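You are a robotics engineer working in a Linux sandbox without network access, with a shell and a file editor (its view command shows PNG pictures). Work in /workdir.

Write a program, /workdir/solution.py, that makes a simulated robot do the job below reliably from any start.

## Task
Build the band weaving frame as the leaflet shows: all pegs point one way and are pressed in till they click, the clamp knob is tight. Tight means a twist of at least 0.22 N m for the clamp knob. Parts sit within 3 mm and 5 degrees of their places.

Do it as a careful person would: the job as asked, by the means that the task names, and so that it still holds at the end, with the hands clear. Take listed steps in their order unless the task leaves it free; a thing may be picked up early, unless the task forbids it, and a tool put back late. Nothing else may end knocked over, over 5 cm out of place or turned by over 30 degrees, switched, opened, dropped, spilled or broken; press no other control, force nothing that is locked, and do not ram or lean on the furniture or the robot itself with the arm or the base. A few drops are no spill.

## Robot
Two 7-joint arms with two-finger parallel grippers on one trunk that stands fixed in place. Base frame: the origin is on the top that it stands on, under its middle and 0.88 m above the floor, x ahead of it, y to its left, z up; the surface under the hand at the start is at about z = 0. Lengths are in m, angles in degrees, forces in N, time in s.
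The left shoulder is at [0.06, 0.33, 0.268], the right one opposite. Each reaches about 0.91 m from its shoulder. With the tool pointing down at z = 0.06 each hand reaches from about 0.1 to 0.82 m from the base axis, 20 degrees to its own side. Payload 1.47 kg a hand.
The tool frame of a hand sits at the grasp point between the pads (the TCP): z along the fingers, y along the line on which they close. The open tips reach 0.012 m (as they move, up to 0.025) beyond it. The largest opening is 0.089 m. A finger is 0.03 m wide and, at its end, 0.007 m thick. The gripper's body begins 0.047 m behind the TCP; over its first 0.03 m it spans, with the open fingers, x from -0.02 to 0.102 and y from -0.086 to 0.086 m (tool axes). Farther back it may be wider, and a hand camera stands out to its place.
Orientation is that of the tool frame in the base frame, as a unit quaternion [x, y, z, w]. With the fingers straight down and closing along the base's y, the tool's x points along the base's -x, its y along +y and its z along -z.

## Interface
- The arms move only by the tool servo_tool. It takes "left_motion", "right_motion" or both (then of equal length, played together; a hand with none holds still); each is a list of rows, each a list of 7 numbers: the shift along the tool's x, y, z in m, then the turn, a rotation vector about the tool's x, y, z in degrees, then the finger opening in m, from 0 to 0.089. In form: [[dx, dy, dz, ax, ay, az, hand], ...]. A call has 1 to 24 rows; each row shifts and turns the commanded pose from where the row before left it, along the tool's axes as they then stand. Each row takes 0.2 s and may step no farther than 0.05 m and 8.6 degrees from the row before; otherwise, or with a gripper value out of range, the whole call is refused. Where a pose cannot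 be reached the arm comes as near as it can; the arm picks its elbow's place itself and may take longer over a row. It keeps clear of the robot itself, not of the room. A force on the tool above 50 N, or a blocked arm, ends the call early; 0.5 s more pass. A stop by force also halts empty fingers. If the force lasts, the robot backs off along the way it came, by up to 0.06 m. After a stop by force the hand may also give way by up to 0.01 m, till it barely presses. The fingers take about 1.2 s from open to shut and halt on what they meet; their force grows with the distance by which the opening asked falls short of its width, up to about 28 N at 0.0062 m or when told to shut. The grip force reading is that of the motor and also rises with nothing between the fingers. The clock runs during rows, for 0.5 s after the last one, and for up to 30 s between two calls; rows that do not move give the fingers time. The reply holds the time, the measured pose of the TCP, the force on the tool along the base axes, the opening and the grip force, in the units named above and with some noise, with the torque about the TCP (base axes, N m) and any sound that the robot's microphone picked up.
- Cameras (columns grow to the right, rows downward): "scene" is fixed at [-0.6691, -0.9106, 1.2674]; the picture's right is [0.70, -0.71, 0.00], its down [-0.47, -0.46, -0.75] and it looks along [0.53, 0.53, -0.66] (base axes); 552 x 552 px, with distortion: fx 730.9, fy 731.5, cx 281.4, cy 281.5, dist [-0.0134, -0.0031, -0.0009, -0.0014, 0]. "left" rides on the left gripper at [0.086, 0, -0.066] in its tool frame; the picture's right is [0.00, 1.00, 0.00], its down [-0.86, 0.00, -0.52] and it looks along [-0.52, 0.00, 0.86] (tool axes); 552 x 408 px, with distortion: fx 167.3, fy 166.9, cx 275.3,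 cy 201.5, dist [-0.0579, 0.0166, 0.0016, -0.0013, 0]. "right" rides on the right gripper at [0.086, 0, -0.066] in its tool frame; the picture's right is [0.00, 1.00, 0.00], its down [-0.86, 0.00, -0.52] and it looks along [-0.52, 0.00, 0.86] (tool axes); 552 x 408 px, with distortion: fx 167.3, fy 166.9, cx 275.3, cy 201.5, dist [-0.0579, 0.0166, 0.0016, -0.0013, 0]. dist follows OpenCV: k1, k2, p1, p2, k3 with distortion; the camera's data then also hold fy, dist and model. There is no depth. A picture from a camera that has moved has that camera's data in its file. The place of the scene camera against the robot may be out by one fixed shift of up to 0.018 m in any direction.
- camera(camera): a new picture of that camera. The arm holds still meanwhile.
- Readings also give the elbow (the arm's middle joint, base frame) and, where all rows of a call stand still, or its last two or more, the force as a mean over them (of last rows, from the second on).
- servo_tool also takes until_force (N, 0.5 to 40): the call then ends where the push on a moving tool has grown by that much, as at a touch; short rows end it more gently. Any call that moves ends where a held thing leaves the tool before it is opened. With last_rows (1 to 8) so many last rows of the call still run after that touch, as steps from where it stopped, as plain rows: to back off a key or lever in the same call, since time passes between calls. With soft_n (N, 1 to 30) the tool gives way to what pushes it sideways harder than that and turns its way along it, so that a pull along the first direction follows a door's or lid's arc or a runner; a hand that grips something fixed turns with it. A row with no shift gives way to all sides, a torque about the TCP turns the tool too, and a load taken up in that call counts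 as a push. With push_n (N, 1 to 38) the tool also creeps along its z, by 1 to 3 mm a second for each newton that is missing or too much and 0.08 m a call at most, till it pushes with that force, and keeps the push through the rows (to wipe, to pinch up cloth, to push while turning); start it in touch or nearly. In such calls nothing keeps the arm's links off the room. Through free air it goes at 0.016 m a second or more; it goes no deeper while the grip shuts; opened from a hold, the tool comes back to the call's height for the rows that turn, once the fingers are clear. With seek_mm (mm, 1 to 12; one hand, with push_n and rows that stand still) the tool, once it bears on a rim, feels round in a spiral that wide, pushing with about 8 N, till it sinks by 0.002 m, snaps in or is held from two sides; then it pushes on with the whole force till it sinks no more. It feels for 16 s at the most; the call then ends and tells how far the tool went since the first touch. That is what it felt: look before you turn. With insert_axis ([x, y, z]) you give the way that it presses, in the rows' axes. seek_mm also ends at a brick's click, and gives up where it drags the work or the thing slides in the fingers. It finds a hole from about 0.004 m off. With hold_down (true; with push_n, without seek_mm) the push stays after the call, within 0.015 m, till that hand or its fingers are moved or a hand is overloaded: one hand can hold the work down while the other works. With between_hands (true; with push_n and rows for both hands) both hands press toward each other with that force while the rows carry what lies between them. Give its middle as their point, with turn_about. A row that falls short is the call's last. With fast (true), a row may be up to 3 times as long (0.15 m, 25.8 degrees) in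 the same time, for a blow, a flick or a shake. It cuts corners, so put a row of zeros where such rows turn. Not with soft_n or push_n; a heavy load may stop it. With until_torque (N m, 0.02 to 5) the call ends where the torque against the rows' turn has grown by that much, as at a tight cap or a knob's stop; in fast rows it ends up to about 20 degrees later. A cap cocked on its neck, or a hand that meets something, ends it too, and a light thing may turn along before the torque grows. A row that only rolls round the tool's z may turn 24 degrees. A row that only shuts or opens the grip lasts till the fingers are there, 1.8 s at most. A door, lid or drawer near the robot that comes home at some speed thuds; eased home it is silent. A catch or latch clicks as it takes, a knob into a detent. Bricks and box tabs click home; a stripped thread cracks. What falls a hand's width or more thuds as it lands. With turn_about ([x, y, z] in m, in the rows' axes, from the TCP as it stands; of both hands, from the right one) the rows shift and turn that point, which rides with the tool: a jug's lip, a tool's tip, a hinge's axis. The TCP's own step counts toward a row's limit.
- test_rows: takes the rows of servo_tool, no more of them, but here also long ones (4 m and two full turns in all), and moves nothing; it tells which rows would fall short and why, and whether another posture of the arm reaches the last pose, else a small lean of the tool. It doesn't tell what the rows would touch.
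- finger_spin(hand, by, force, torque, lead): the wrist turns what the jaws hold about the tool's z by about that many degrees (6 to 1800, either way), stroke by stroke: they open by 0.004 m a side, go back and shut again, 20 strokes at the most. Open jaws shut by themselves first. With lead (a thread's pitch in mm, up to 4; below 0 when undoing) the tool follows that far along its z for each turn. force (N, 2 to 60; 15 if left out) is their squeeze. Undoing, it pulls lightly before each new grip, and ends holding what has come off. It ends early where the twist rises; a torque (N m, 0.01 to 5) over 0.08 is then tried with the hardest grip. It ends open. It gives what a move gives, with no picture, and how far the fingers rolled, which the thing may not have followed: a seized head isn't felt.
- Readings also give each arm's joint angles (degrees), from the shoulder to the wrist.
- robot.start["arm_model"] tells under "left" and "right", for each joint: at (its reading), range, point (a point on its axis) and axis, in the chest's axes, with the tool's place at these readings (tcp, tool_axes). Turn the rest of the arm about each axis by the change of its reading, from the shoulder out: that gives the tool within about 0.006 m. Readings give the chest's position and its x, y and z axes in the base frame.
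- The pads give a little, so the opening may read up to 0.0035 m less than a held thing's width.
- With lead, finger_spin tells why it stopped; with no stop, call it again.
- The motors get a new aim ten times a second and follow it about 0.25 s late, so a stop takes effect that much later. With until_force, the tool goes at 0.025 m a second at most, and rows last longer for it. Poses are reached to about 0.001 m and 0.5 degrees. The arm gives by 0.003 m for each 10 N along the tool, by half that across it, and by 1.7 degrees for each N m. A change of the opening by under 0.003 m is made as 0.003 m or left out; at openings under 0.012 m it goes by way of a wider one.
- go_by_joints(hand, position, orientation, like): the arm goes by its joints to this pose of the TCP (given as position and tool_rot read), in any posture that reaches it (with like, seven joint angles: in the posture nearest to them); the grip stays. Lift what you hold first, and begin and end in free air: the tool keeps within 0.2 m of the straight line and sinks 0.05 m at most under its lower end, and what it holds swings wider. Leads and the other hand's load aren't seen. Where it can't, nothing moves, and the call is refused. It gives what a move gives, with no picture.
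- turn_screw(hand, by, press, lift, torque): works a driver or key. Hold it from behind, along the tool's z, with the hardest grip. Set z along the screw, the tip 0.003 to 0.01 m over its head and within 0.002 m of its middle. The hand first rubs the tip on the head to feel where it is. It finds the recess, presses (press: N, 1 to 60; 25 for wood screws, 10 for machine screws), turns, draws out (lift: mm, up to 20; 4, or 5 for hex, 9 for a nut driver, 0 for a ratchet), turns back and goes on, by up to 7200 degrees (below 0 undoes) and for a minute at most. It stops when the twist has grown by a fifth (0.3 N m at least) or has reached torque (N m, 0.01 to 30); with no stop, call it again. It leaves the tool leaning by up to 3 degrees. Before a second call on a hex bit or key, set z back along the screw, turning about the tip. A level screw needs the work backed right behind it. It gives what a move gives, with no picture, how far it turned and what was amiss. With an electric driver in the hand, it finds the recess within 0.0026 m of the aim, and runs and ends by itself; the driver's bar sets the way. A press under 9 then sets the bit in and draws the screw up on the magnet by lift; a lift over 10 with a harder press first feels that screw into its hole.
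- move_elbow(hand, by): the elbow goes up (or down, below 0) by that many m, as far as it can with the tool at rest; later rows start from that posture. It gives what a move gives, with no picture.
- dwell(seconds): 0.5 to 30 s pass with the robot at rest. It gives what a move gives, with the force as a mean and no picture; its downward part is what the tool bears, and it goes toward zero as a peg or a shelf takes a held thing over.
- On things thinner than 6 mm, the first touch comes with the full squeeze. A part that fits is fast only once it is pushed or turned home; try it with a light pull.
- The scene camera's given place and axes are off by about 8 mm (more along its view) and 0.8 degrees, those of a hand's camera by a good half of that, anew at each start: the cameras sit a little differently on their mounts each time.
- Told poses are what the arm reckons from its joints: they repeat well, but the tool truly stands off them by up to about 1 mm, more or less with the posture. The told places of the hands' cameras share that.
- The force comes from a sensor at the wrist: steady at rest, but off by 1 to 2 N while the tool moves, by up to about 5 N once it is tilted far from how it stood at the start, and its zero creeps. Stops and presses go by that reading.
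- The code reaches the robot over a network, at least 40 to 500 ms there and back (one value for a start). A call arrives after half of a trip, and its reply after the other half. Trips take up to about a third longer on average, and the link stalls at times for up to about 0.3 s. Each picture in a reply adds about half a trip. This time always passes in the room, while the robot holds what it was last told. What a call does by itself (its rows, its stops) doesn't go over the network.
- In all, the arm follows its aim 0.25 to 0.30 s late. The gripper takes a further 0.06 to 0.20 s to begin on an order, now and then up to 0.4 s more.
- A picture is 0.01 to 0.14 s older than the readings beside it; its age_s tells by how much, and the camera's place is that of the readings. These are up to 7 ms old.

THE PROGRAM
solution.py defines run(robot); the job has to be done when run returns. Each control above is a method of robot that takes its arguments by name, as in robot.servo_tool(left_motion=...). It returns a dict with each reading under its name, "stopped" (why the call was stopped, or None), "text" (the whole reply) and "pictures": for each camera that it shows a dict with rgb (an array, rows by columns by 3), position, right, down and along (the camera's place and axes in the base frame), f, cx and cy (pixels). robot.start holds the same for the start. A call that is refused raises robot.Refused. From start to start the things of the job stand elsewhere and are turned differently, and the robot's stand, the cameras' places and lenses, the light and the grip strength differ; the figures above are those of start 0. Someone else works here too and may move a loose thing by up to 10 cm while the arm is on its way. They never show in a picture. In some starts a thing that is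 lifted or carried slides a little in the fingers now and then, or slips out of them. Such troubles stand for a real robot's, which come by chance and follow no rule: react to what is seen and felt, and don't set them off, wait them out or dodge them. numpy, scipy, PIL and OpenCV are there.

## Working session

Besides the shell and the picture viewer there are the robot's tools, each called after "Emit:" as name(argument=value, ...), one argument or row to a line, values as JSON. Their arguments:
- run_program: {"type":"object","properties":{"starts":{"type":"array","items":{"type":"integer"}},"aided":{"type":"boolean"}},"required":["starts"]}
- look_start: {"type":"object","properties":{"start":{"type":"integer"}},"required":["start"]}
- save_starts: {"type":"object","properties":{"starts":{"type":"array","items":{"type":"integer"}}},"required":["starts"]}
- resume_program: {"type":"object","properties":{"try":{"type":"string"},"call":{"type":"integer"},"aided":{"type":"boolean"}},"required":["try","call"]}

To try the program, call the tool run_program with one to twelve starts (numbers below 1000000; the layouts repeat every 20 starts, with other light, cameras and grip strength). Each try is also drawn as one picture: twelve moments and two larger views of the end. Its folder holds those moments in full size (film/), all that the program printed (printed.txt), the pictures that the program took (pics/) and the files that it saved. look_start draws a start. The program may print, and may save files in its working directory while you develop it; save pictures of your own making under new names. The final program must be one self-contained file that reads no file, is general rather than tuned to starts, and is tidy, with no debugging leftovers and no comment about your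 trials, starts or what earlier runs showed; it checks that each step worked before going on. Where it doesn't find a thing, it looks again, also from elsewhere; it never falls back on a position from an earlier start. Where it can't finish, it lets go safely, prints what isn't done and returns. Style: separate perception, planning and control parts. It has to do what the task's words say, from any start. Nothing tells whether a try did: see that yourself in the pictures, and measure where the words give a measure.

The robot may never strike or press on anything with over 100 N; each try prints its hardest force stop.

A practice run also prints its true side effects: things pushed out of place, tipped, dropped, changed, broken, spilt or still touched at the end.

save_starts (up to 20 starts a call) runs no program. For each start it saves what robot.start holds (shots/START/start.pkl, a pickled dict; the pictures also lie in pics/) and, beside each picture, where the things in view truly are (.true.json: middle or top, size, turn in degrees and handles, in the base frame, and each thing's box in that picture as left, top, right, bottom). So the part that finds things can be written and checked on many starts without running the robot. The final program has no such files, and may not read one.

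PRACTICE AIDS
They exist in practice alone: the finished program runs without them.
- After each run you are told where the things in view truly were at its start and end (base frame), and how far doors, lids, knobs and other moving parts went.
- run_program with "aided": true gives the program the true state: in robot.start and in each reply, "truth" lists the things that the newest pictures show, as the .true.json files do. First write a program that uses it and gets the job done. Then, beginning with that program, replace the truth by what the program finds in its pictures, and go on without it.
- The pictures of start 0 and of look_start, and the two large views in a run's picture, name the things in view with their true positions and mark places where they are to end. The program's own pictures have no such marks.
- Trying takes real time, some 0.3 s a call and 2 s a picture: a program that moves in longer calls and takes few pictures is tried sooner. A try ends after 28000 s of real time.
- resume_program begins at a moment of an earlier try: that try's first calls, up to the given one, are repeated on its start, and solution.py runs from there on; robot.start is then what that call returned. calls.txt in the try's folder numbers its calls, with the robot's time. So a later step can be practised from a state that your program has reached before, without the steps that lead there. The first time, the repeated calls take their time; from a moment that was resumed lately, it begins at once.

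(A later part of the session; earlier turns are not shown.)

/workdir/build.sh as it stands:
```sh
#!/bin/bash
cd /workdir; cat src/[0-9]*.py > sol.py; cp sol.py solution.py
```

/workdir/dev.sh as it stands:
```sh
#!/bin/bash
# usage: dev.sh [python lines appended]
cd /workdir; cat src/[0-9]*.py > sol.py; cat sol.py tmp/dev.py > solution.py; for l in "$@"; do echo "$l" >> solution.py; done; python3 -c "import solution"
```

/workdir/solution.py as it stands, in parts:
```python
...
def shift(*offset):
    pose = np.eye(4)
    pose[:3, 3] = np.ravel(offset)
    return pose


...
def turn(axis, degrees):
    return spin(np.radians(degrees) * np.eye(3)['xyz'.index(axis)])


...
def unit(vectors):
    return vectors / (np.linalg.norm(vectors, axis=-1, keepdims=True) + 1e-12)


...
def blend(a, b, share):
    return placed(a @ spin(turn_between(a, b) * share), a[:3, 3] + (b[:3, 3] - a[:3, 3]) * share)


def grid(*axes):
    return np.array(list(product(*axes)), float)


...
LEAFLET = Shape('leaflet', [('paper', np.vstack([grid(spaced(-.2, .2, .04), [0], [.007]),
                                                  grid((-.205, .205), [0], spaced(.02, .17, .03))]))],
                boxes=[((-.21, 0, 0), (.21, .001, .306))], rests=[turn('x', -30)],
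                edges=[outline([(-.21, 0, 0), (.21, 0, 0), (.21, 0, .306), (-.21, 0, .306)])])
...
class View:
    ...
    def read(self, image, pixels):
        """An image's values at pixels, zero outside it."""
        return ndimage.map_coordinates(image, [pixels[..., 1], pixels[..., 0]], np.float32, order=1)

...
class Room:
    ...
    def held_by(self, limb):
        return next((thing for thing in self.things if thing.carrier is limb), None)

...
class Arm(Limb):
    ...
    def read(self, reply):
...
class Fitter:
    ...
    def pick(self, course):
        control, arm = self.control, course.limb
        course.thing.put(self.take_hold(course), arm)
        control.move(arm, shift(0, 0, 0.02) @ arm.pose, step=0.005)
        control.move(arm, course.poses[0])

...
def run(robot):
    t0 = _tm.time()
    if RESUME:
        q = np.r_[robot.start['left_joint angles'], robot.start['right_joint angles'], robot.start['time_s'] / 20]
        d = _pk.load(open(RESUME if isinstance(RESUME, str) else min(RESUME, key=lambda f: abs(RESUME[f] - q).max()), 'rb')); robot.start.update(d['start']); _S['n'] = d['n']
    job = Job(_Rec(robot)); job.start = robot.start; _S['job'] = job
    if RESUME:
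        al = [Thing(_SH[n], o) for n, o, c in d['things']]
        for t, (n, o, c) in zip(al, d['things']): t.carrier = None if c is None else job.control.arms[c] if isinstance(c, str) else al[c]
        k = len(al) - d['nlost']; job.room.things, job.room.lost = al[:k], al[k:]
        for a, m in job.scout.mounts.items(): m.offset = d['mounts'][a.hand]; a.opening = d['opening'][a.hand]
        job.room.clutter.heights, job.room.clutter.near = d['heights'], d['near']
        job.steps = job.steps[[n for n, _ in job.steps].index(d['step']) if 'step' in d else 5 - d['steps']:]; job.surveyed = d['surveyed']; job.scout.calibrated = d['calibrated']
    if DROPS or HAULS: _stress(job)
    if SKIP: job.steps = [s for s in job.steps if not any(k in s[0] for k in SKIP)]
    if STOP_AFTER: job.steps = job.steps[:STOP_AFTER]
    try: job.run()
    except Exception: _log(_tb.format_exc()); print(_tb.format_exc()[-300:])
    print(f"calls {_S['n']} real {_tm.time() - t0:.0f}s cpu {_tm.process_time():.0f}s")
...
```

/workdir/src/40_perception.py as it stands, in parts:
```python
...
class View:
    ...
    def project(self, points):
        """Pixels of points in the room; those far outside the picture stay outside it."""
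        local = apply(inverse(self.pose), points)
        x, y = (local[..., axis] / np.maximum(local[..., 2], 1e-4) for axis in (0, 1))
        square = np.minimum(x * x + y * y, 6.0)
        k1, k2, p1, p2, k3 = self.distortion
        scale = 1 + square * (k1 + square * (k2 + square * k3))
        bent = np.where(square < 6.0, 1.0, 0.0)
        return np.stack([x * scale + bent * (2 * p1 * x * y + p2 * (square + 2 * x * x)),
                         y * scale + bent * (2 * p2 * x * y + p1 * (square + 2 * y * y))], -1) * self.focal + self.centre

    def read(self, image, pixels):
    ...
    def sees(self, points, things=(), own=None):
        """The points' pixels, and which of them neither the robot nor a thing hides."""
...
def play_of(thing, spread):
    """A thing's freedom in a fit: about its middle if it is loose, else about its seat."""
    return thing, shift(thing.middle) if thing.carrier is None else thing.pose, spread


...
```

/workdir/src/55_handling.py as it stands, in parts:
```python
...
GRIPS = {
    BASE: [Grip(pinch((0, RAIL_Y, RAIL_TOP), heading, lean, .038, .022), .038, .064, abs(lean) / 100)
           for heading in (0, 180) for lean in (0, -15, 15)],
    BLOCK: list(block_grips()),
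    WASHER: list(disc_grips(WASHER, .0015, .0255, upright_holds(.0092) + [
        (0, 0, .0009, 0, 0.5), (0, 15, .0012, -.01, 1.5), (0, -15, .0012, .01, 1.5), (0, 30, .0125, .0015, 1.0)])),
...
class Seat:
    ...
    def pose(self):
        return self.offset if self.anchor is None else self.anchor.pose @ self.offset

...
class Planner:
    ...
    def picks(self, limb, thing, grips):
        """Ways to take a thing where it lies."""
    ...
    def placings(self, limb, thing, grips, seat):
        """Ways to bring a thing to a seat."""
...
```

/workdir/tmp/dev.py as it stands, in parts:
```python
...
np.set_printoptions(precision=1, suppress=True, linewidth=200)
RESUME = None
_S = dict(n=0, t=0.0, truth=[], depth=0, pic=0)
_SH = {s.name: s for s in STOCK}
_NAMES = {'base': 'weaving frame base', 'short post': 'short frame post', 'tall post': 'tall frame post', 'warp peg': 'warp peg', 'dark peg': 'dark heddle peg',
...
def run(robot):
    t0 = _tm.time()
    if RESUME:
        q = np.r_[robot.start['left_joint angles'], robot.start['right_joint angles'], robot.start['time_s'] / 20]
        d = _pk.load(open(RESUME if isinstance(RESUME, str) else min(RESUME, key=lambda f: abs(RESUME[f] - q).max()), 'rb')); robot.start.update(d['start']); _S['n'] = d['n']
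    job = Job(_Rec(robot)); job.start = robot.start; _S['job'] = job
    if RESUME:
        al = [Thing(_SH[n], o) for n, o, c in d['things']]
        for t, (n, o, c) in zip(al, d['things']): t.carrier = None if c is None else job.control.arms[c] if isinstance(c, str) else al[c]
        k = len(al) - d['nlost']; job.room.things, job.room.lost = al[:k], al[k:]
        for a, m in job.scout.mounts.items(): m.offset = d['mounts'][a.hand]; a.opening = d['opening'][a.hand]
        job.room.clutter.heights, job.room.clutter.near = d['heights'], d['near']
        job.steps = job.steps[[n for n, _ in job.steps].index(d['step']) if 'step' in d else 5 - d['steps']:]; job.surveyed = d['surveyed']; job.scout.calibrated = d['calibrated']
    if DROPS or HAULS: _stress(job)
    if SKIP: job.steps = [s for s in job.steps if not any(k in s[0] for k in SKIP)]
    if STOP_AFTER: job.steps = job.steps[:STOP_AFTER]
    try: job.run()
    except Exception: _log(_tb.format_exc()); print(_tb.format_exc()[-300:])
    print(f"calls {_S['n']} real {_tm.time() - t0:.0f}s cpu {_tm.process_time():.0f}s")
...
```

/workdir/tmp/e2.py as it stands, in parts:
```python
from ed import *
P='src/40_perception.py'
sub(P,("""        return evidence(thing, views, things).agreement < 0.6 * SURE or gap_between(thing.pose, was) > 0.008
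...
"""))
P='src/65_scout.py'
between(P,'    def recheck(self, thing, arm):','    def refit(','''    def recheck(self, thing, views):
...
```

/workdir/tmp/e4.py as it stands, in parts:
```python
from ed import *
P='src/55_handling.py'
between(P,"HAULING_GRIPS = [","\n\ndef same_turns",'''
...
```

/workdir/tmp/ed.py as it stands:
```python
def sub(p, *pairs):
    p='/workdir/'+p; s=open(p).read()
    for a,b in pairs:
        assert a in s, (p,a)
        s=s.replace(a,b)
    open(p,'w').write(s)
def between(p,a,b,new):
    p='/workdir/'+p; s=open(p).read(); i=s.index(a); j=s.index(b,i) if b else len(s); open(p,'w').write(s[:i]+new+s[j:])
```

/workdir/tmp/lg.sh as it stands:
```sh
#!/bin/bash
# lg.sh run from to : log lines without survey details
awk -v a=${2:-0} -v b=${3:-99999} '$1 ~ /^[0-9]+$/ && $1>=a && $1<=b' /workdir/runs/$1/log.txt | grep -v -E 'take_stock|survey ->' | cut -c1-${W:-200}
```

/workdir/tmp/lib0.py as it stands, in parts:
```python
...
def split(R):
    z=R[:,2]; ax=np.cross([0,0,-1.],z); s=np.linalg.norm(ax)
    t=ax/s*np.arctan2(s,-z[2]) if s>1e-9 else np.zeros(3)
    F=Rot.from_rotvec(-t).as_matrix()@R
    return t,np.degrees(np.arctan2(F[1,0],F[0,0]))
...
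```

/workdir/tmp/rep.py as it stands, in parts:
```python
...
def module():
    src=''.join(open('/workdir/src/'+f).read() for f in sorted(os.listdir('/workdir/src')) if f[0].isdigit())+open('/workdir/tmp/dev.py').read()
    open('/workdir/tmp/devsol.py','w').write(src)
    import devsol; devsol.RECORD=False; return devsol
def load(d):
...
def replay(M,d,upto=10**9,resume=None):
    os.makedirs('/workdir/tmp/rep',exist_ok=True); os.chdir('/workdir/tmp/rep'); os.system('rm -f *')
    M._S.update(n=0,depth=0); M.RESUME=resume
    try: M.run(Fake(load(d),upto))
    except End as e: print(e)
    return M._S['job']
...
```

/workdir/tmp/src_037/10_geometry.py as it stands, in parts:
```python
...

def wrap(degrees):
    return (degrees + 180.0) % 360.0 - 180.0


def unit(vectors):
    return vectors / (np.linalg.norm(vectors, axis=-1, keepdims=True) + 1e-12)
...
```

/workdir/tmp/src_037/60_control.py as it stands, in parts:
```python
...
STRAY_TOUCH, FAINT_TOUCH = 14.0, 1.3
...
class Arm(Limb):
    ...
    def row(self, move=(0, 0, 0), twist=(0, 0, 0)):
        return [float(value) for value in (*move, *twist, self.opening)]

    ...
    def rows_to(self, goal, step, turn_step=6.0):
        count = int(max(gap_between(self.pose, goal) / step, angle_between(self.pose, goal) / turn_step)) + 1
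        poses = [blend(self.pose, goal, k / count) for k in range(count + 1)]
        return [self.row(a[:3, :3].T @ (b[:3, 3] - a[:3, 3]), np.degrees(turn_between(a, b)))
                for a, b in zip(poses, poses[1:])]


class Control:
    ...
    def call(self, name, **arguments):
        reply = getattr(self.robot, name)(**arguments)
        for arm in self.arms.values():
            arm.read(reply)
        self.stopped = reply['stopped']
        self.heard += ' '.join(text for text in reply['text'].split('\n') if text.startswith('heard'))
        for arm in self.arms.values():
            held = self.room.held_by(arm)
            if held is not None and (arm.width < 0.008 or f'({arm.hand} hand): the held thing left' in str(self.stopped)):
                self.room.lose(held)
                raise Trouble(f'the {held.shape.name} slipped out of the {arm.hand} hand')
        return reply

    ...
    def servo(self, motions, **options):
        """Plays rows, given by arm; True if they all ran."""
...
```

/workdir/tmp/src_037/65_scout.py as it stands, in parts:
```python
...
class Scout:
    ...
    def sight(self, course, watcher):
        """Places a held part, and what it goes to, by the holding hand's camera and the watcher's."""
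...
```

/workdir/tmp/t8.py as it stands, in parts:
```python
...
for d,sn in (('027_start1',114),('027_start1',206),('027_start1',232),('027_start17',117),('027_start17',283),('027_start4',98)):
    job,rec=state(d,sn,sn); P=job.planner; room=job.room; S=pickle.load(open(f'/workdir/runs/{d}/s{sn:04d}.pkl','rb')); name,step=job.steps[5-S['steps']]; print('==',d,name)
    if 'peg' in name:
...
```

Emit:
resume_program(
  try="036_start66",
  call=982,
  aided=true,
)

```text
start 66: the program ran to its end; ended at 3946 s after 792 calls; force stops 2, the hardest at 118 N; side effects: none; picture: runs/040_start66/film.png
truly, at the start (base frame, m): weaving frame base middle [0.234, -0.124, 0.053], turned -80.0 degrees; short frame post middle [0.254, -0.342, 0.01], turned -94.0 degrees; tall frame post middle [0.264, -0.432, 0.01], turned -100.0 degrees; tension block middle [0.323, 0.11, 0.031], turned -90.0 degrees; brass washer middle [0.21, 0.17, 0.019], turned -90.0 degrees; warp peg middle [0.221, 0.321, 0.024], turned -90.0 degrees; dark heddle peg middle [0.221, 0.275, 0.024], turned -90.0 degrees; warp peg middle [0.221, 0.229, 0.024], turned -90.0 degrees; warp peg middle [0.341, 0.321, 0.024], turned -90.0 degrees; warp peg middle [0.341, 0.275, 0.024], turned -90.0 degrees; warp peg middle [0.341, 0.229, 0.024], turned -90.0 degrees; warp peg middle [0.341, 0.183, 0.024], turned -90.0 degrees; clamp knob middle [0.21, 0.1, 0.018], turned -90.0 degrees; weaving frame leaflet middle [0.53, -0.055, 0.133], turned -90.0 degrees; stapler arm middle [0.33, 0.41, 0.041], turned to -0.0 degrees (shut 0.0, open 9.0); stapler middle [0.329, 0.41, 0.016], turned 1.0 degrees
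truly, at the end (base frame, m): weaving frame base middle [0.236, -0.126, 0.053], turned 95.0 degrees; short frame post middle [0.195, -0.15, 0.119], turned 95.0 degrees; tall frame post middle [0.183, -0.016, 0.137], turned 95.0 degrees; tension block middle [0.236, -0.251, 0.066], turned 95.0 degrees; brass washer middle [0.404, -0.041, 0.002], turned 119.0 degrees; warp peg middle [0.22, 0.322, 0.024], turned -90.0 degrees; dark heddle peg middle [0.221, 0.276, 0.024], turned -90.0 degrees; warp peg middle [0.221, 0.23, 0.024], turned -90.0 degrees; warp peg middle [0.34, 0.323, 0.024], turned -90.0 degrees; warp peg middle [0.226, -0.012, 0.222], turned 95.0 degrees; warp peg middle [0.238, -0.146, 0.187], turned 95.0 degrees; warp peg middle [0.251, -0.142, 0.049], turned 109.0 degrees; clamp knob middle [0.211, 0.134, 0.018], turned -166.0 degrees; gummed tape dispenser lever middle [0.155, 0.672, 0.186], turned to -0.0 degrees (shut 0.0, open 65.0); gummed tape roll middle [0.25, 0.75, 0.109], turned -90.0 degrees; kitchen scale tare button middle [0.214, -0.625, 0.019], slid to -0.0 (shut 0.0, open 0.002)
truly, parts that move: stapler arm turns from 0 (shut) to 9 (open) degrees: -0 at the start, -0 to -0 on the way, -0 at the end; gummed tape dispenser lever turns from 0 (shut) to 65 (open) degrees: -0 at the start, -0 to 18.1 on the way, -0 at the end; mailing carton front flap turns from 0 (shut) to 170 (open) degrees: 100 at the start, 100 to 100 on the way, 100 at the end; card embosser crank turns from 0 (shut) to 360 (open) degrees: 0 at the start, 0 to 0 on the way, 0 at the end; kitchen scale tare button slides from 0 (shut) to 2 (open) mm: -0 at the start, -0 to -0 on the way, -0 at the end
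the clamp knob: the clamp knob is not where it was
the clamp knob: the base is not to be seen
the clamp knob: the left arm was stopped: stopped (left hand): the force on the tool passed its limit at 80 N (the readings are from after the stop); the commanded pose is now the measured one
the clamp knob: a clamp knob is not to be seen
the clamp knob: a clamp knob is not to be seen
the clamp knob: a clamp knob is not to be seen
the clamp knob: the left arm was stopped: stopped (left hand): the force on the tool passed its limit at 118 N (the readings are from after the stop); the commanded pose is now the measured one
the clamp knob: a warp peg is not to be seen
Not done: the clamp knob.
calls 1645 real 1861s cpu 592s
```

```bash
cd /workdir/tmp; for r in 039_start67 040_start66; do echo == $r; W=170 ./lg.sh $r | grep -v "step ->" | head -8; done; python3 - <<'E'
import rep,numpy as np,re
src=open('/workdir/solution.py').read(); R=eval(src[src.rindex('RESUME=')+7:].split('\n')[0])
for d in ('037_start64','038_start63','039_start67','040_start66'):
    st=rep.load(d)[0][3]; q=np.r_[st['left_joint angles'],st['right_joint angles'],st['time_s']/20]
    print(d,st['time_s'],q.round(1).tolist()); print('   ',{f.split('/')[-2]:round(abs(np.array(v)-q).max(),1) for f,v in R.items()})
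for f,v in R.items(): print(f,v)
E
sed -n '851,855p' ../runs/036_start67/calls.txt;  sed -n '980,984p' ../runs/036_start66/calls.txt; wc -l ../runs/036_start6[67]/calls.txt; tail -1 ../runs/036_start67/printed.txt
```

```text
== 039_start67
 178      0 === STEP the short post
 178      0 drag -> left c0.00 at[163 -50  47] z[-0.0, -0.0, -1.0] q[ 74   6   1 145   0  29  45] by [-34.6  20.    0. ] [1.5s]
 178      0 drag 
 187   1561   STOP go_by_joints stopped (left hand): the force on the tool passed its limit at 50 N (the readings are from after the stop); the commanded pose is now the 
 187   1561 TROUBLE the left arm was stopped: stopped (left hand): the force on the tool passed its limit at 50 N (the readings are from after the stop); the commanded po
 187   1561 survey 
 246   1652   MOVED tall frame post [1. 2. 0.] to [246.  42. 137.] yaw 99.0 99.0 tilt 91
 246   1652   MOVED warp peg [2. 4. 0.] to [290.  51. 222.] yaw -80.0 -83.0 tilt 91
== 040_start66
 853      0 === STEP the clamp knob
 853      0 first_pick -> g6 right c0.69 at[160 160  30] z[-0.42, -0.27, -0.87] q[71 39  0 95 19 71 27] via [180. -90.] [8.6s]
 859   2061 recheck clamp knob err[-59.2  20.7  -8.1] yaw 2.8/-166.0 tilt 180 ev2/59,0.00
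 859   2061 TROUBLE the clamp knob is not where it was
 859   2061 survey 
 921   2178 survey 
 948   2233   REFUSED go_by_joints it found no way there; nothing moved
 950   2235   REFUSED go_by_joints it found no way there; nothing moved
037_start64 308.6 [-63.6, -30.3, 1.2, 118.2, 0.6, 91.8, -0.5, 60.6, -17.0, 0.9, 148.1, 1.0, 63.9, 1.0, 15.4]
    {'036_start62': np.float64(17.2), '036_start64': np.float64(0.1), '036_start63': np.float64(124.0), '036_start68': np.float64(124.1), '036_start66': np.float64(123.7), '036_start67': np.float64(124.0), '035_start58': np.float64(124.2)}
038_start63 799.2 [-13.3, -43.9, 1.2, 168.5, -15.3, 60.9, -64.4, -63.4, -29.9, 1.1, 117.9, 0.7, 92.0, -0.4, 40.0]
    {'036_start62': np.float64(136.7), '036_start64': np.float64(124.0), '036_start63': np.float64(0.1), '036_start68': np.float64(11.6), '036_start66': np.float64(159.7), '036_start67': np.float64(30.0), '035_start58': np.float64(101.1)}
039_start67 1543.9 [-63.5, -30.1, 1.0, 118.1, 0.7, 92.0, -0.7, 6.3, -53.5, 2.7, 137.4, 1.0, 92.1, -3.0, 77.2]
    {'036_start62': np.float64(67.0), '036_start64': np.float64(61.8), '036_start63': np.float64(69.7), '036_start68': np.float64(74.3), '036_start66': np.float64(111.5), '036_start67': np.float64(69.7), '035_start58': np.float64(94.3)}
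040_start66 2040.2 [-63.3, -29.8, 0.9, 117.8, 0.6, 92.1, -0.7, -24.2, -62.5, 2.7, 141.0, 6.0, 97.3, -40.1, 102.0]
    {'036_start62': np.float64(97.5), '036_start64': np.float64(86.6), '036_start63': np.float64(63.6), '036_start68': np.float64(74.3), '036_start66': np.float64(111.3), '036_start67': np.float64(58.0), '035_start58': np.float64(94.1)}
/workdir/runs/036_start62/s0237.pkl [-63.5, -30.0, 0.9, 118.0, 0.7, 92.0, -0.8, 73.3, -34.2, 3.3, 162.2, 1.6, 59.5, -3.0, 22.919999999999998]
/workdir/runs/036_start64/s0178.pkl [-63.6, -30.3, 1.2, 118.2, 0.6, 91.8, -0.5, 60.6, -17.0, 0.9, 148.1, 1.1, 63.9, 0.9, 15.430000000000001]
/workdir/runs/036_start63/s0467.pkl [-13.2, -43.8, 1.2, 168.5, -15.4, 60.9, -64.3, -63.4, -29.9, 1.1, 117.9, 0.7, 92.0, -0.4, 39.955]
/workdir/runs/036_start68/s0581.pkl [-21.5, -51.7, -10.4, 172.2, -26.6, 62.5, -75.0, -63.5, -30.1, 1.1, 117.9, 0.5, 92.2, -0.5, 46.855000000000004]
/workdir/runs/036_start66/s0982.pkl [48.0, 21.5, -0.8, 106.0, 19.0, 49.6, 95.3, -63.1, -30.0, 0.9, 118.0, 0.3, 92.2, -0.4, 101.35]
/workdir/runs/036_start67/s0853.pkl [-5.3, -56.7, 0.7, 173.0, -10.5, 74.5, -43.1, -63.4, -30.0, 1.0, 117.9, 0.5, 92.1, -0.5, 69.995]
/workdir/runs/035_start58/s0686.pkl [30.8, -53.2, 0.4, 157.7, -14.8, 54.5, 36.7, -63.6, -30.0, 1.1, 118.0, 0.6, 92.0, -0.6, 66.795]
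851 1545.2 s go_by_joints
852 1545.3 s camera
853 1547.4 s go_by_joints
854 1548.9 s go_by_joints
855 1550.4 s go_by_joints
980 2046.6 s go_by_joints
981 2048.2 s go_by_joints
982 2048.6 s camera
983 2051.3 s go_by_joints
984 2053.3 s go_by_joints
 1022 ../runs/036_start66/calls.txt
 1020 ../runs/036_start67/calls.txt
 2042 total
calls 1084 real 2708s cpu 903s
```

```bash
cd /workdir/tmp; W=170 ./lg.sh 038_start63 | grep -v -E "step ->|feel ->|views" | head -50
```

```text
 467      0 === STEP the tension block
 467      0 drag -> None [0.2s]
 467      0 haul -> 0 left c0.00 at[ 303 -116   64] z[-0.07, 0.42, -0.91] q[ 65  38   0  90  -7  76 -13] [-20.   34.6  -0. ] [0.5s]
 467      0 haul 
 473    810   recheck base err[ 2.  -0.7  0.8] yaw 100.0/100.0 tilt 0 ev112/139,0.97
 475    813   recheck base err[ 1.9 -0.6  0.7] yaw 100.0/100.0 tilt 0 ev112/135,0.95
 479    823   MOVED tall frame post [-13.  30.   0.] to [243. 180. 137.] yaw 100.0 99.0 tilt 90
 479    823   MOVED weaving frame base [-14.  30.   0.] to [303.  74.  53.] yaw 100.0 99.0 tilt 0
 479    823   MOVED short frame post [-15.  31.   0.] to [265.  48. 119.] yaw 100.0 99.0 tilt 90
 482    828 haul -> base err[ 1.5  1.  -0.5] yaw 99.4/99.0 tilt 0 [1.2s]
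 482    828 TROUBLE no hand can bring the tension block to its place
 482    828 survey 
 522    892 === STEP the tension block
 522    892 first_pick -> g39 right c2.45 at[394 125  42] z[-0.0, 0.0, -1.0] q[ 54  32   0 106   0  42 -42] via [180.   38.5] [3.0s]
 532    913 recheck tension block err[-0.1  0.6  0.4] yaw 5.6/6.0 tilt 180 ev100/103,0.94
 534    916 recheck tension block err[-0.1  0.7  0.7] yaw 5.7/6.0 tilt 180 ev99/99,0.92
 539    928 onward -> right c1.16 at[180  13  42] z[0.0, -0.0, -1.0] q[ 70   2   0 151   0  27 -19] [2.7s]
 544    936 sight -> tension block err[ 0.  -0.7  0.6] yaw 0.1/0.0 tilt 180 ev86/89,0.66 slid[ 0.3 -1.  -0.2] [-0.   0.2  0.1] [0.2s]
 546    941 sight -> tension block err[-0.1  0.1  1.3] yaw 0.0/0.0 tilt 180 ev84/89,0.64 slid[-0.1 -0.4  0.6] [0.1 0.7 0.1] [0.2s]
 548    944 slide_in 
 553    952 slide_in -> out 1.0 F[-0.1 -0.1  0.2] [0.0s]
 556    961 first_pick -> g35 left c0.00 at[180   1  31] z[-0.0, 0.47, -0.88] q[ 74  18   0 129  -9  60 -10] via [ 242.7 -154.2] [3.6s]
 568    984 recheck tension block err[ 0.7  1.5 -0.3] yaw 0.3/0.0 tilt 180 ev76/79,0.66
 570    988 recheck tension block err[ 0.7  2.1 -0.5] yaw 0.2/0.0 tilt 180 ev57/61,0.52
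 575   1000 onward -> left c0.80 at[ 236 -150   31] z[0.41, -0.23, -0.88] q[ 69  22   2 129 -70  20 -74] [0.0s]
 582   1008 sight -> tension block err[ 0.5 -0.7 -0.3] yaw -120.1/-120.0 tilt 180 ev33/33,0.41 slid[-0.7  0.5  0.2] [-0.   2.5  0. ] [0.2s]
 584   1009 sight -> tension block err[ 1.1 -0.6 -0.7] yaw -120.1/-120.0 tilt 178 ev34/34,0.30 slid[-0.6  0.9 -0.2] [-0.1  2.5  0.1] [0.2s]
 584   1009 slide_in 
 589   1018 slide_in -> out 1.7 F[-0.6  0.1  0.2] [0.0s]
 591   1023 first_pick -> g38 left c0.45 at[ 256 -162   46] z[-0.41, 0.23, -0.88] q[62 43  0 85 15 77 25] via [390. 155.] [14.1s]
 596   1043 recheck tension block err[ 0.2  1.2 -0.1] yaw -119.8/-120.0 tilt 180 ev92/99,0.90
 598   1046 recheck tension block err[ 0.1  1.2 -0.1] yaw -119.9/-120.0 tilt 180 ev82/90,0.93
 601   1053 MOVED tension block [ 0.  1. -2.] to [ 269. -170.   19.] yaw -120.0 -120.0 tilt 180
 603   1058 onward -> left c7.63 at[150  38  42] z[-0.0, -0.88, -0.47] q[135 -16 -93 176 137  49 169] [7.8s]
 612   1087 REFUSED go_by_joints it found no way there; nothing moved
 615   1091 sight -> tension block err[ 1.2  0.3 -0.2] yaw -179.9/180.0 tilt 90 ev64/67,0.89 slid[ 1.6 -0.4  1.9] [ 0.2  0.6 -0.2] [0.2s]
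 617   1094 slide_in 
 622   1102 slide_in -> out 1.4 F[-1.   0.1 -0.5] [0.0s]
 624   1107 first_pick -> g4 right c3.25 at[150 -17  38] z[0.0, 0.88, -0.47] q[ 152  -16 -105  173  143   50  168]  [9.2s]
 647   1151 recheck tension block err[-0.3  0.3 -0.1] yaw 179.7/180.0 tilt 90 ev75/75,0.84
 649   1154 recheck tension block err[-0.1  0.5 -0.1] yaw 179.9/180.0 tilt 90 ev71/73,0.90
 655   1166 onward -> right c0.00 at[292 -54  93] z[-0.46, -0.07, -0.88] q[ 41   9   0 129  16  66  23] [0.0s]
 670   1191 sight -> tension block err[ 0.  -0.1  0.5] yaw 99.3/99.0 tilt 0 ev47/52,0.90 slid[0.7 0.4 0.8] [-0.1  0.3 -0.2] | base err[ 0.6  0.4 -0.5] yaw 99.2/99.0 tilt 
 672   1194 slide_in 
 688   1228 slide_in -> out 0.5 F[-0.4  0.1  0.6] [0.1s]
 691   1232 in_place -> True tension block err[-1.1  0.2  0.3] yaw 99.1/99.0 tilt 0 ev66/70,0.76 [0.3s]
```

```bash
cd /workdir/tmp; python3 - <<'E'
from ed import *
sub('tmp/dev.py',("""        d = _pk.load(open(RESUME if isinstance(RESUME, str) else min(RESUME, key=lambda f: abs(RESUME[f] - q).max()), 'rb'));""",
"""        fits = [f for f in RESUME if abs(RESUME[f] - q).max() < 1.0]
        if len(fits) != 1: return print('no saved state matches this moment; nothing moved')
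        d = _pk.load(open(fits[0], 'rb'));"""))
E
cat > res.py <<'E'
"""res.py run:sn ... -> prints a RESUME dict (stdout) and the numbers to give resume_program (stderr)"""
import rep,sys
out={}
for a in sys.argv[1:]:
    d,sn=a.split(':'); sn=int(sn); rec=rep.load(d); last=[r for n,name,kw,r in rec if n<=sn and isinstance(r,dict) and name!='camera'][-1]
    out[f'/workdir/runs/{d}/s{sn:04d}.pkl']=last['left_joint angles']+last['right_joint angles']+[last['time_s']/20]
    call=sum(1 for n,name,kw,r in rec[1:] if n<=sn and isinstance(r,dict))
    print(d,'call',call,'t',last['time_s'],[l.strip() for l in open(f'/workdir/runs/{d}/calls.txt') if l.split()[0]==str(call)],file=sys.stderr)
print('RESUME='+repr(out))
E
cd ..; ./dev.sh "$(python3 tmp/res.py 036_start62:237 036_start68:581 036_start66:982 036_start67:853 035_start58:686)" STOP_AFTER=1 TRIES=3
```

```text
036_start62 call 237 t 458.4 ['237 458.8 s camera']
036_start68 call 581 t 937.1 ['581 937.1 s camera']
036_start66 call 974 t 2027.0 ['974 2027.5 s camera']
036_start67 call 789 t 1399.9 ['789 1400.0 s camera']
035_start58 call 686 t 1335.9 ['686 1335.9 s servo_tool']
```

Emit:
resume_program(
  try="036_start67",
  call=789,
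  aided=true,
)

```text
start 67: the program ran to its end; ended at 1580 s after 116 calls; force stops 0; side effects: none; picture: runs/041_start67/film.png
truly, at the start (base frame, m): weaving frame base middle [0.236, -0.036, 0.053], turned 162.0 degrees; short frame post middle [0.232, -0.229, 0.01], turned -106.0 degrees; tall frame post middle [0.258, -0.333, 0.01], turned -91.0 degrees; tension block middle [0.323, 0.21, 0.031], turned -90.0 degrees; brass washer middle [0.21, 0.27, 0.019], turned -90.0 degrees; warp peg middle [0.221, 0.421, 0.024], turned -90.0 degrees; dark heddle peg middle [0.221, 0.375, 0.024], turned -90.0 degrees; warp peg middle [0.221, 0.329, 0.024], turned -90.0 degrees; warp peg middle [0.341, 0.421, 0.024], turned -90.0 degrees; warp peg middle [0.341, 0.375, 0.024], turned -90.0 degrees; warp peg middle [0.341, 0.329, 0.024], turned -90.0 degrees; warp peg middle [0.341, 0.283, 0.024], turned -90.0 degrees; clamp knob middle [0.21, 0.2, 0.018], turned -90.0 degrees; weaving frame leaflet middle [0.53, 0.045, 0.133], turned -90.0 degrees; stapler arm middle [0.281, 0.484, 0.041], turned to -0.0 degrees (shut 0.0, open 9.0); mount board card middle [0.45, 0.42, 0.002], turned -90.0 degrees
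truly, at the end (base frame, m): weaving frame base middle [0.305, -0.066, 0.053], turned 99.0 degrees; short frame post middle [0.267, -0.093, 0.119], turned 99.0 degrees; tall frame post middle [0.245, 0.04, 0.137], turned 99.0 degrees; tension block middle [0.316, -0.191, 0.066], turned 99.0 degrees; brass washer middle [0.284, -0.197, 0.087], turned -120.0 degrees; warp peg middle [0.221, 0.421, 0.024], turned -90.0 degrees; dark heddle peg middle [0.221, 0.375, 0.024], turned -90.0 degrees; warp peg middle [0.221, 0.329, 0.024], turned -90.0 degrees; warp peg middle [0.341, 0.422, 0.024], turned -90.0 degrees; warp peg middle [0.313, -0.085, 0.187], turned 99.0 degrees; warp peg middle [0.341, 0.33, 0.024], turned -90.0 degrees; warp peg middle [0.288, 0.047, 0.222], turned -80.0 degrees; clamp knob middle [0.284, -0.197, 0.105], turned -138.0 degrees; gummed tape dispenser lever middle [0.155, 0.772, 0.186], turned to -0.0 degrees (shut 0.0, open 65.0); bag sealer plug middle [0.393, -0.67, 0.085], turned -90.0 degrees; gummed tape roll middle [0.25, 0.85, 0.109], turned -90.0 degrees
truly, parts that move: stapler arm turns from 0 (shut) to 9 (open) degrees: -0 at the start, -0 to -0 on the way, -0 at the end; gummed tape dispenser lever turns from 0 (shut) to 65 (open) degrees: -0 at the start, -0 to -0 on the way, -0 at the end; kitchen scale tare button slides from 0 (shut) to 2 (open) mm: -0 at the start, -0 to -0 on the way, -0 at the end; mailing carton front flap turns from 0 (shut) to 170 (open) degrees: 100 at the start, 100 to 100 on the way, 100 at the end; bag sealer arm turns from 20 (shut) to 0 (open) degrees: 20 at the start, 20 to 20 on the way, 20 at the end; mailing carton left flap turns from 0 (shut) to 170 (open) degrees: 110 at the start,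 110 to 110 on the way, 110 at the end
the clamp knob: the clamp knob is not where it was
The frame is built.
calls 969 real 259s cpu 30s
```

Emit:
resume_program(
  try="036_start66",
  call=974,
  aided=true,
)

```text
start 66: the program ran to its end; ended at 2020 s after 0 calls; force stops 0; side effects: none; picture: runs/042_start66/film.png
truly, at the start (base frame, m): weaving frame base middle [0.234, -0.124, 0.053], turned -80.0 degrees; short frame post middle [0.254, -0.342, 0.01], turned -94.0 degrees; tall frame post middle [0.264, -0.432, 0.01], turned -100.0 degrees; tension block middle [0.323, 0.11, 0.031], turned -90.0 degrees; brass washer middle [0.21, 0.17, 0.019], turned -90.0 degrees; warp peg middle [0.221, 0.321, 0.024], turned -90.0 degrees; dark heddle peg middle [0.221, 0.275, 0.024], turned -90.0 degrees; warp peg middle [0.221, 0.229, 0.024], turned -90.0 degrees; warp peg middle [0.341, 0.321, 0.024], turned -90.0 degrees; warp peg middle [0.341, 0.275, 0.024], turned -90.0 degrees; warp peg middle [0.341, 0.229, 0.024], turned -90.0 degrees; warp peg middle [0.341, 0.183, 0.024], turned -90.0 degrees; clamp knob middle [0.21, 0.1, 0.018], turned -90.0 degrees; weaving frame leaflet middle [0.53, -0.055, 0.133], turned -90.0 degrees; stapler arm middle [0.33, 0.41, 0.041], turned to -0.0 degrees (shut 0.0, open 9.0); stapler middle [0.329, 0.41, 0.016], turned 1.0 degrees
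truly, at the end (base frame, m): weaving frame base middle [0.236, -0.126, 0.053], turned 95.0 degrees; short frame post middle [0.195, -0.15, 0.119], turned 95.0 degrees; tall frame post middle [0.183, -0.016, 0.137], turned 95.0 degrees; tension block middle [0.236, -0.251, 0.066], turned 95.0 degrees; brass washer middle [0.404, -0.041, 0.002], turned 119.0 degrees; dark heddle peg middle [0.221, 0.276, 0.024], turned -90.0 degrees; warp peg middle [0.221, 0.23, 0.024], turned -90.0 degrees; warp peg middle [0.34, 0.323, 0.024], turned -90.0 degrees; warp peg middle [0.226, -0.012, 0.222], turned 95.0 degrees; warp peg middle [0.238, -0.146, 0.187], turned 95.0 degrees; warp peg middle [0.251, -0.142, 0.049], turned 109.0 degrees; clamp knob middle [0.211, 0.134, 0.018], turned -166.0 degrees; weaving frame leaflet middle [0.533, -0.055, 0.133], turned -90.0 degrees; rolled tape measure middle [0.39, -0.35, 0.009], turned 90.0 degrees; button blank middle [0.566, -0.303, 0.009], turned 90.0 degrees; button blank middle [0.614, -0.304, 0.009], turned 90.0 degrees
truly, parts that move: stapler arm turns from 0 (shut) to 9 (open) degrees: -0 at the start, -0 to -0 on the way, -0 at the end; gummed tape dispenser lever turns from 0 (shut) to 65 (open) degrees: -0 at the start, -0 to -0 on the way, -0 at the end; mailing carton front flap turns from 0 (shut) to 170 (open) degrees: 100 at the start, 100 to 100 on the way, 100 at the end
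no saved state matches this moment; nothing moved
```

```bash
cd /workdir/tmp; cat t14.py; W=160 ./lg.sh 041_start67 | grep -v -E "step ->|feel ->|views|creep" | head -30
```

```text
"""offline plan of the whole job from the first state of a run"""
from t7 import *
def plan_all(job):
    P=job.planner; room=job.room; by=room.of_shape
    def bring(ths,seat):
        th=ths[0]
        for k in range(3):
            try: pick,place=P.first_pick(ths,seat)
            except M.Trouble as e: print('  TROUBLE',e); break
            th=pick.thing; th.put(th.pose,pick.limb); pl=P.onward(th,pick.grip,[place])
            if place is seat:
                if seat.needs_backing: b=P.backings(pl); print('      back',len(b),M._d(b[0]))
                P.side_views(pl); break
            th.put(place.pose); ths=[th]
        th.put(seat.pose,seat.anchor)
    base=job.base; w=P.work_place(base); print('base',base.pose[:2,3]*1e3,M.yaw_of(base.pose),'->',w and (w.pose[:2,3]*1e3,M.yaw_of(w.pose),w.cost))
    if w: base.put(w.pose)
    for n,s in M.POSTS.items(): print(n); bring(by(s),M.Seat(M.POST_SEAT[n],base,.032))
    for n,s in M.POSTS.items():
        for k,h in enumerate(M.HOLES[n]):
            print(n,k); bring([t for t in by(M.DARK_PEG if (n,k)==('short post',1) else M.WARP_PEG) if t.carrier is None],M.Seat(M.peg_seat(h),by(s)[0],.014,.003,(0,-1,0)))
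    print('block'); bring(by(M.BLOCK),M.Seat(M.BLOCK_SEAT,base,.0445))
    print('washer'); bring(by(M.WASHER),M.Seat(M.WASHER_SEAT,base,.0205,.0095))
    print('knob'); bring(by(M.KNOB),M.Seat(M.shift(0,0,.0065)@M.KNOB_SEAT,base,.011))
    P.strokes(by(M.KNOB)[0])
if __name__=='__main__':
  for d in sys.argv[1:]:
    sn=int(sorted(glob.glob(f'/workdir/runs/{d}/s0*.pkl'))[0][-8:-4])
    job,rec=state(d,sn,sn); room=job.room; del rec; print('=====',d)
    if d=='027_start17':
        V,mounts,arms=rep.views(M,d)
        for a,m in job.scout.mounts.items(): mounts[a.hand].offset=m.offset
        room.of_shape(M.LEAFLET)[0].put(M.LEAFLET.lying(M.LEAFLET.rests[0],.511,.045,-90)); room.clutter.carve([v for v in V if v.n<=sn],room.things); del V
    plan_all(job)
 853      0 === STEP the clamp knob
 853      0 first_pick -> g6 right c0.69 at[160 160  30] z[-0.42, -0.27, -0.87] q[71 39  0 95 19 71 27] via [180. -90.] [7.3s]
 863   1417 recheck clamp knob err[-63.2 -55.3  -8.1] yaw 2.8/-88.0 tilt 0 ev1/59,0.00
 863   1417 TROUBLE the clamp knob is not where it was
 863   1417 survey 
 921   1500 === STEP the clamp knob
 921   1500 first_pick -> g1 left c0.11 at[218 210  38] z[-0.22, 0.13, -0.97] q[ 35 -18   1 170   3  43   4]  [3.2s]
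 925   1514 recheck clamp knob err[0.7 0.8 0.3] yaw 0.0/-88.0 tilt 0 ev35/35,0.92
 927   1517 recheck clamp knob err[0.6 1.  0.3] yaw 0.0/-88.0 tilt 0 ev36/37,0.97
 932   1528 onward -> left c0.00 at[ 284 -199  123] z[-0.04, 0.25, -0.97] q[ 68  38   0  79  -3  78 -12] [0.1s]
 938   1538 sight -> clamp knob err[ 1.1 -0.1  0.6] yaw -80.8/-139.0 tilt 1 ev30/34,0.73 slid[0.6 0.1 0.7] [-0.1  0.4  0. ] | base err[ 0.1  1.3 -0.5] yaw 99.5/
 965   1572 in_place -> True clamp knob err[ 0.8  1.3 -0.7] yaw 99.5/-138.0 tilt 0 ev35/35,0.98 [1.0s]
```

```bash
cd /workdir/tmp; timeout 280 python3 t14.py 035_start40 035_start57 2>&1 | grep -v -E "side_views|back |onward" | cut -c1-130; cd ..; ./build.sh; python3 - <<'E'
import ast,re
src=open('/workdir/solution.py').read(); tree=ast.parse(src)
names=[]
for n in ast.walk(tree):
    if isinstance(n,(ast.FunctionDef,ast.ClassDef)): names.append(n.name)
    elif isinstance(n,(ast.Import,ast.ImportFrom)): names+=[a.asname or a.name for a in n.names]
for n in tree.body:
    if isinstance(n,ast.Assign): names+=[x.id for t in n.targets for x in ast.walk(t) if isinstance(x,ast.Name)]
print('unused:',[n for n in set(names) if len(re.findall(r'\b'+n+r'\b',src))<2 and not n.startswith('__')])
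print('long lines:',[(k+1,len(l)) for k,l in enumerate(src.split('\n')) if len(l)>120])
E
```

```text
===== 035_start40
base [ 265.1 -122.6] 117.86407049392737 -> (array([ 300., -120.]), 95.0, np.float64(2.3334194592202437))
short post
first_pick -> g0 right c1.43 at[ 310 -333   30] z[-0.71, -0.04, -0.71] q[ 34  23 -32 134   8  73 169]  [0.8s]
tall post
first_pick -> g6 right c0.10 at[ 285 -423   31] z[-0.48, 0.08, -0.87] q[-19   4   1 150  -6  55  -5]  [0.8s]
short post 0
first_pick -> g4 right c0.26 at[330 275  38] z[0.21, 0.0, -0.98] q[  70   47   -2   81  -13   48 -102]  [4.5s]
short post 1
first_pick -> g10 left c1.89 at[210 272  38] z[0.21, 0.2, -0.96] q[ 63  -4   1 168 142 -27 -82]  [3.2s]
short post 2
first_pick -> g2 right c0.20 at[335 229  36] z[0.0, 0.0, -1.0] q[  64   43    0   88    0   49 -116]  [8.7s]
tall post 0
first_pick -> g4 right c0.26 at[330 183  38] z[0.21, 0.0, -0.98] q[  65   33    0  107  -18   37 -101]  [3.4s]
tall post 1
first_pick -> g4 right c0.52 at[330 321  38] z[0.21, 0.0, -0.98] q[  70   58    1   62  -15   57 -102]  [2.6s]
tall post 2
first_pick -> g18 right c0.92 at[221 225  43] z[0.0, 0.21, -0.98] q[ 74  29   0 114   8  25  67]  [3.3s]
tall post 3
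first_pick -> g5 left c0.81 at[226 318  40] z[-0.42, 0.19, -0.89] q[  11  -13    0  166   -8   54 -160]  [7.7s]
block
first_pick -> g0 left c0.01 at[344 118  56] z[0.18, 0.04, -0.98] q[  38   -5    0  158  -23   21 -105]  [0.8s]
washer
first_pick -> g1 left c0.10 at[210 168  38] z[-0.13, 0.23, -0.97] q[ 49 -13   1 166  -4  42  -8]  [4.9s]
knob
first_pick -> g0 left c0.00 at[209 100  35] z[0.0, 0.0, -1.0] q[  57  -12    0  169    0   23 -123]  [3.1s]
strokes -> 240 left c1.02 at[ 269 -248  121] z[0.0, -0.0, -1.0] q[  69   34    1   88   -1   58 -149] [0.5s]
===== 035_start57
base [244.2 -67.7] -0.31707854090267446 -> (array([310., -70.]), 115.0, np.float64(3.22993782252063))
short post
first_pick -> g8 right c0.82 at[ 197 -213   32] z[-0.42, -0.06, -0.91] q[  31  -12    0  167   12   49 -168]  [0.9s]
tall post
first_pick -> g5 right c0.10 at[ 310 -319   31] z[-0.34, -0.05, -0.94] q[  3  -2   1 156  -2  46  -3]  [0.8s]
short post 0
first_pick -> g4 right c0.26 at[331 283  38] z[0.21, -0.0, -0.98] q[  69   49    0   78  -14   50 -102]  [4.2s]
short post 1
first_pick -> g10 left c2.18 at[211 378  38] z[0.21, -0.2, -0.96] q[ -63   -5    1  170 -141  -26   82]  [2.2s]
short post 2
first_pick -> g9 left c0.20 at[336 420  36] z[-0.0, -0.0, -1.0] q[-19  -9   1 165   0  24 -18]  [7.0s]
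tall post 0
first_pick -> g4 right c0.46 at[331 326  38] z[0.21, 0.2, -0.96] q[  69   50   -1   80  -11   35 -101]  [3.0s]
tall post 1
first_pick -> g4 left c0.60 at[331 377  38] z[0.21, -0.2, -0.96] q[-12 -15   1 172  48  19 124]  [2.5s]
tall post 2
first_pick -> g0 left c2.18 at[171 423  37] z[-0.0, -0.21, -0.98] q[ 46 -39 -82 162 135 -41   8]  [3.4s]
tall post 3
first_pick -> g5 left c0.78 at[227 325  40] z[-0.42, 0.19, -0.89] q[  15  -13   -6  166  -10   54 -160]  [8.1s]
block
first_pick -> g1 left c0.15 at[296 150  51] z[0.06, -0.06, -1.0] q[ 36 -14   1 168   3  21 -18]  [0.8s]
washer
first_pick -> g2 left c0.17 at[214 268  38] z[-0.37, 0.21, -0.91] q[ 24 -15   1 168  -3  52  -3]  [3.9s]
knob
first_pick -> g1 left c0.10 at[212 199  38] z[-0.22, 0.13, -0.97] q[ 38 -17   1 170   4  43   6]  [2.8s]
strokes -> 240 left c0.09 at[ 325 -201  121] z[0.0, -0.0, -1.0] q[  38   34   31   94  -20   58 -109] [0.4s]
unused: ['wrap']
long lines: [(646, 121), (794, 121), (933, 126), (1612, 121), (1725, 125), (1753, 129), (1909, 122), (1945, 125), (2130, 121), (2135, 123)]
```

```bash
cd /workdir/tmp; python3 - <<'E'
from ed import *
sub('src/10_geometry.py',("""def wrap(degrees):
    return (degrees + 180.0) % 360.0 - 180.0


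""",""))
sub('tmp/dev.py',("RESUME = None\n","RESUME = None\ndef wrap(d): return (d + 180.0) % 360.0 - 180.0\n"))
E
cd ..; ./build.sh; awk 'length>120 {print NR": "$0}' solution.py
```

```text
642:                          y * scale + bent * (2 * p2 * x * y + p1 * (square + 2 * y * y))], -1) * self.focal + self.centre
790:     worth = [view.sees(inner)[1].mean() ** 3 * unit(view.eye - thing.middle)[2] / np.linalg.norm(view.eye - thing.middle)
929:         otherwise = free.pose[2, :3] @ thing.pose[2, :3] < np.cos(np.radians(4)) or abs(free.middle - thing.middle)[2] > 0.008
1608:         return {limb: self.placings(limb, thing, grips or GRIPS[thing.shape], seat) for limb in self.room.limbs.values()}
1721:         moves = [shift(length * turn('z', heading)[:3, 0]) for length in (0.04, 0.08, 0.13) for heading in range(0, 360, 30)]
1749:                     if any(abs(end.joints[-1] - pick.joints[-1]).max() < 45 for end in self.picks(pick.limb, base, [pick.grip])):
1905:             if held is not None and (arm.width < 0.008 or f'({arm.hand} hand): the held thing left' in str(self.stopped)):
1941:             if not self.servo({arm: arm.rows_to(blend(arm.pose, goal, share), step) + [arm.row()]}, until_force=STRAY_TOUCH):
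2126:         for spot in sorted(grid((0.2, 0.37), np.arange(-0.45, 0.6, 0.2), [0]), key=lambda at: np.linalg.norm(at - last)):
2131:             plays = [play_of(thing, (.003, .003, .0003, .1, .1, 2)) for thing in room.things if thing.shape is not LEAFLET]
```

```bash
cd /workdir/tmp; python3 - <<'E'
from ed import *
sub('src/40_perception.py',
("""        return np.stack([x * scale + bent * (2 * p1 * x * y + p2 * (square + 2 * x * x)),
                         y * scale + bent * (2 * p2 * x * y + p1 * (square + 2 * y * y))], -1) * self.focal + self.centre
""","""        plane = np.stack([x * scale + bent * (2 * p1 * x * y + p2 * (square + 2 * x * x)),
                          y * scale + bent * (2 * p2 * x * y + p1 * (square + 2 * y * y))], -1)
        return plane * self.focal + self.centre
"""),
("""    worth = [view.sees(inner)[1].mean() ** 3 * unit(view.eye - thing.middle)[2] / np.linalg.norm(view.eye - thing.middle)
             for view in views]
""","""    sights = [view.eye - thing.middle for view in views]
    worth = [view.sees(inner)[1].mean() ** 3 * sight[2] / (sight @ sight) for view, sight in zip(views, sights)]
"""),
("""        otherwise = free.pose[2, :3] @ thing.pose[2, :3] < np.cos(np.radians(4)) or abs(free.middle - thing.middle)[2] > 0.008
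""","""        tilted = free.pose[2, :3] @ thing.pose[2, :3] < np.cos(np.radians(4))
        otherwise = tilted or abs(free.middle - thing.middle)[2] > 0.008
"""))
sub('src/55_handling.py',
("""        return {limb: self.placings(limb, thing, grips or GRIPS[thing.shape], seat) for limb in self.room.limbs.values()}
""","""        grips = GRIPS[thing.shape] if grips is None else grips
        return {limb: self.placings(limb, thing, grips, seat) for limb in self.room.limbs.values()}
"""),
("""        moves = [shift(length * turn('z', heading)[:3, 0]) for length in (0.04, 0.08, 0.13) for heading in range(0, 360, 30)]
""","""        moves = [shift(length * turn('z', heading)[:3, 0])
                 for length, heading in product((0.04, 0.08, 0.13), range(0, 360, 30))]
"""),
("""                    if any(abs(end.joints[-1] - pick.joints[-1]).max() < 45 for end in self.picks(pick.limb, base, [pick.grip])):
""","""                    ends = self.picks(pick.limb, base, [pick.grip])
                    if any(abs(end.joints[-1] - pick.joints[-1]).max() < 45 for end in ends):
"""))
sub('src/60_control.py',
("""            held = self.room.held_by(arm)
            if held is not None and (arm.width < 0.008 or f'({arm.hand} hand): the held thing left' in str(self.stopped)):
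""","""            held = self.room.held_by(arm)
            emptied = arm.width < 0.008 or f'({arm.hand} hand): the held thing left' in str(self.stopped)
            if held is not None and emptied:
"""),
("""            if not self.servo({arm: arm.rows_to(blend(arm.pose, goal, share), step) + [arm.row()]}, until_force=STRAY_TOUCH):
""","""            rows = arm.rows_to(blend(arm.pose, goal, share), step) + [arm.row()]
            if not self.servo({arm: rows}, until_force=STRAY_TOUCH):
"""))
sub('src/65_scout.py',
("""        for spot in sorted(grid((0.2, 0.37), np.arange(-0.45, 0.6, 0.2), [0]), key=lambda at: np.linalg.norm(at - last)):
""","""        spots = grid((0.2, 0.37), np.arange(-0.45, 0.6, 0.2), [0])
        for spot in sorted(spots, key=lambda at: np.linalg.norm(at - last)):
"""),
("""            plays = [play_of(thing, (.003, .003, .0003, .1, .1, 2)) for thing in room.things if thing.shape is not LEAFLET]
""","""            plays = [play_of(thing, (.003, .003, .0003, .1, .1, 2))
                     for thing in room.things if thing.shape is not LEAFLET]
"""))
E
cd ..; ./build.sh; awk 'length>120' solution.py | wc -l; cd tmp; timeout 250 python3 - <<'E' 2>&1 | tail -5 | cut -c1-160
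import rep
M=rep.module(); job=rep.replay(M,'035_start40',330); print([n for n,_ in job.steps][:1], len(job.room.things))
print(open('/workdir/tmp/rep/log.txt').read()[-400:])
E
cd ..; rm -rf tmp/src_043; cp -r src tmp/src_043; cp solution.py tmp/sol_043.py
```

```text
0
 202    395 MOVED warp peg [ 0.  0. 20.] to [341. 275.  44.] yaw -90.0 -90.0 tilt 90
 202    395 TROUBLE the right hand does not get to its pose
 203    398 feel -> right left[ -0.2   1.  -35.4] F[ 0.  -0.2 -0.5] [0.0s]
 203    398 survey 
```

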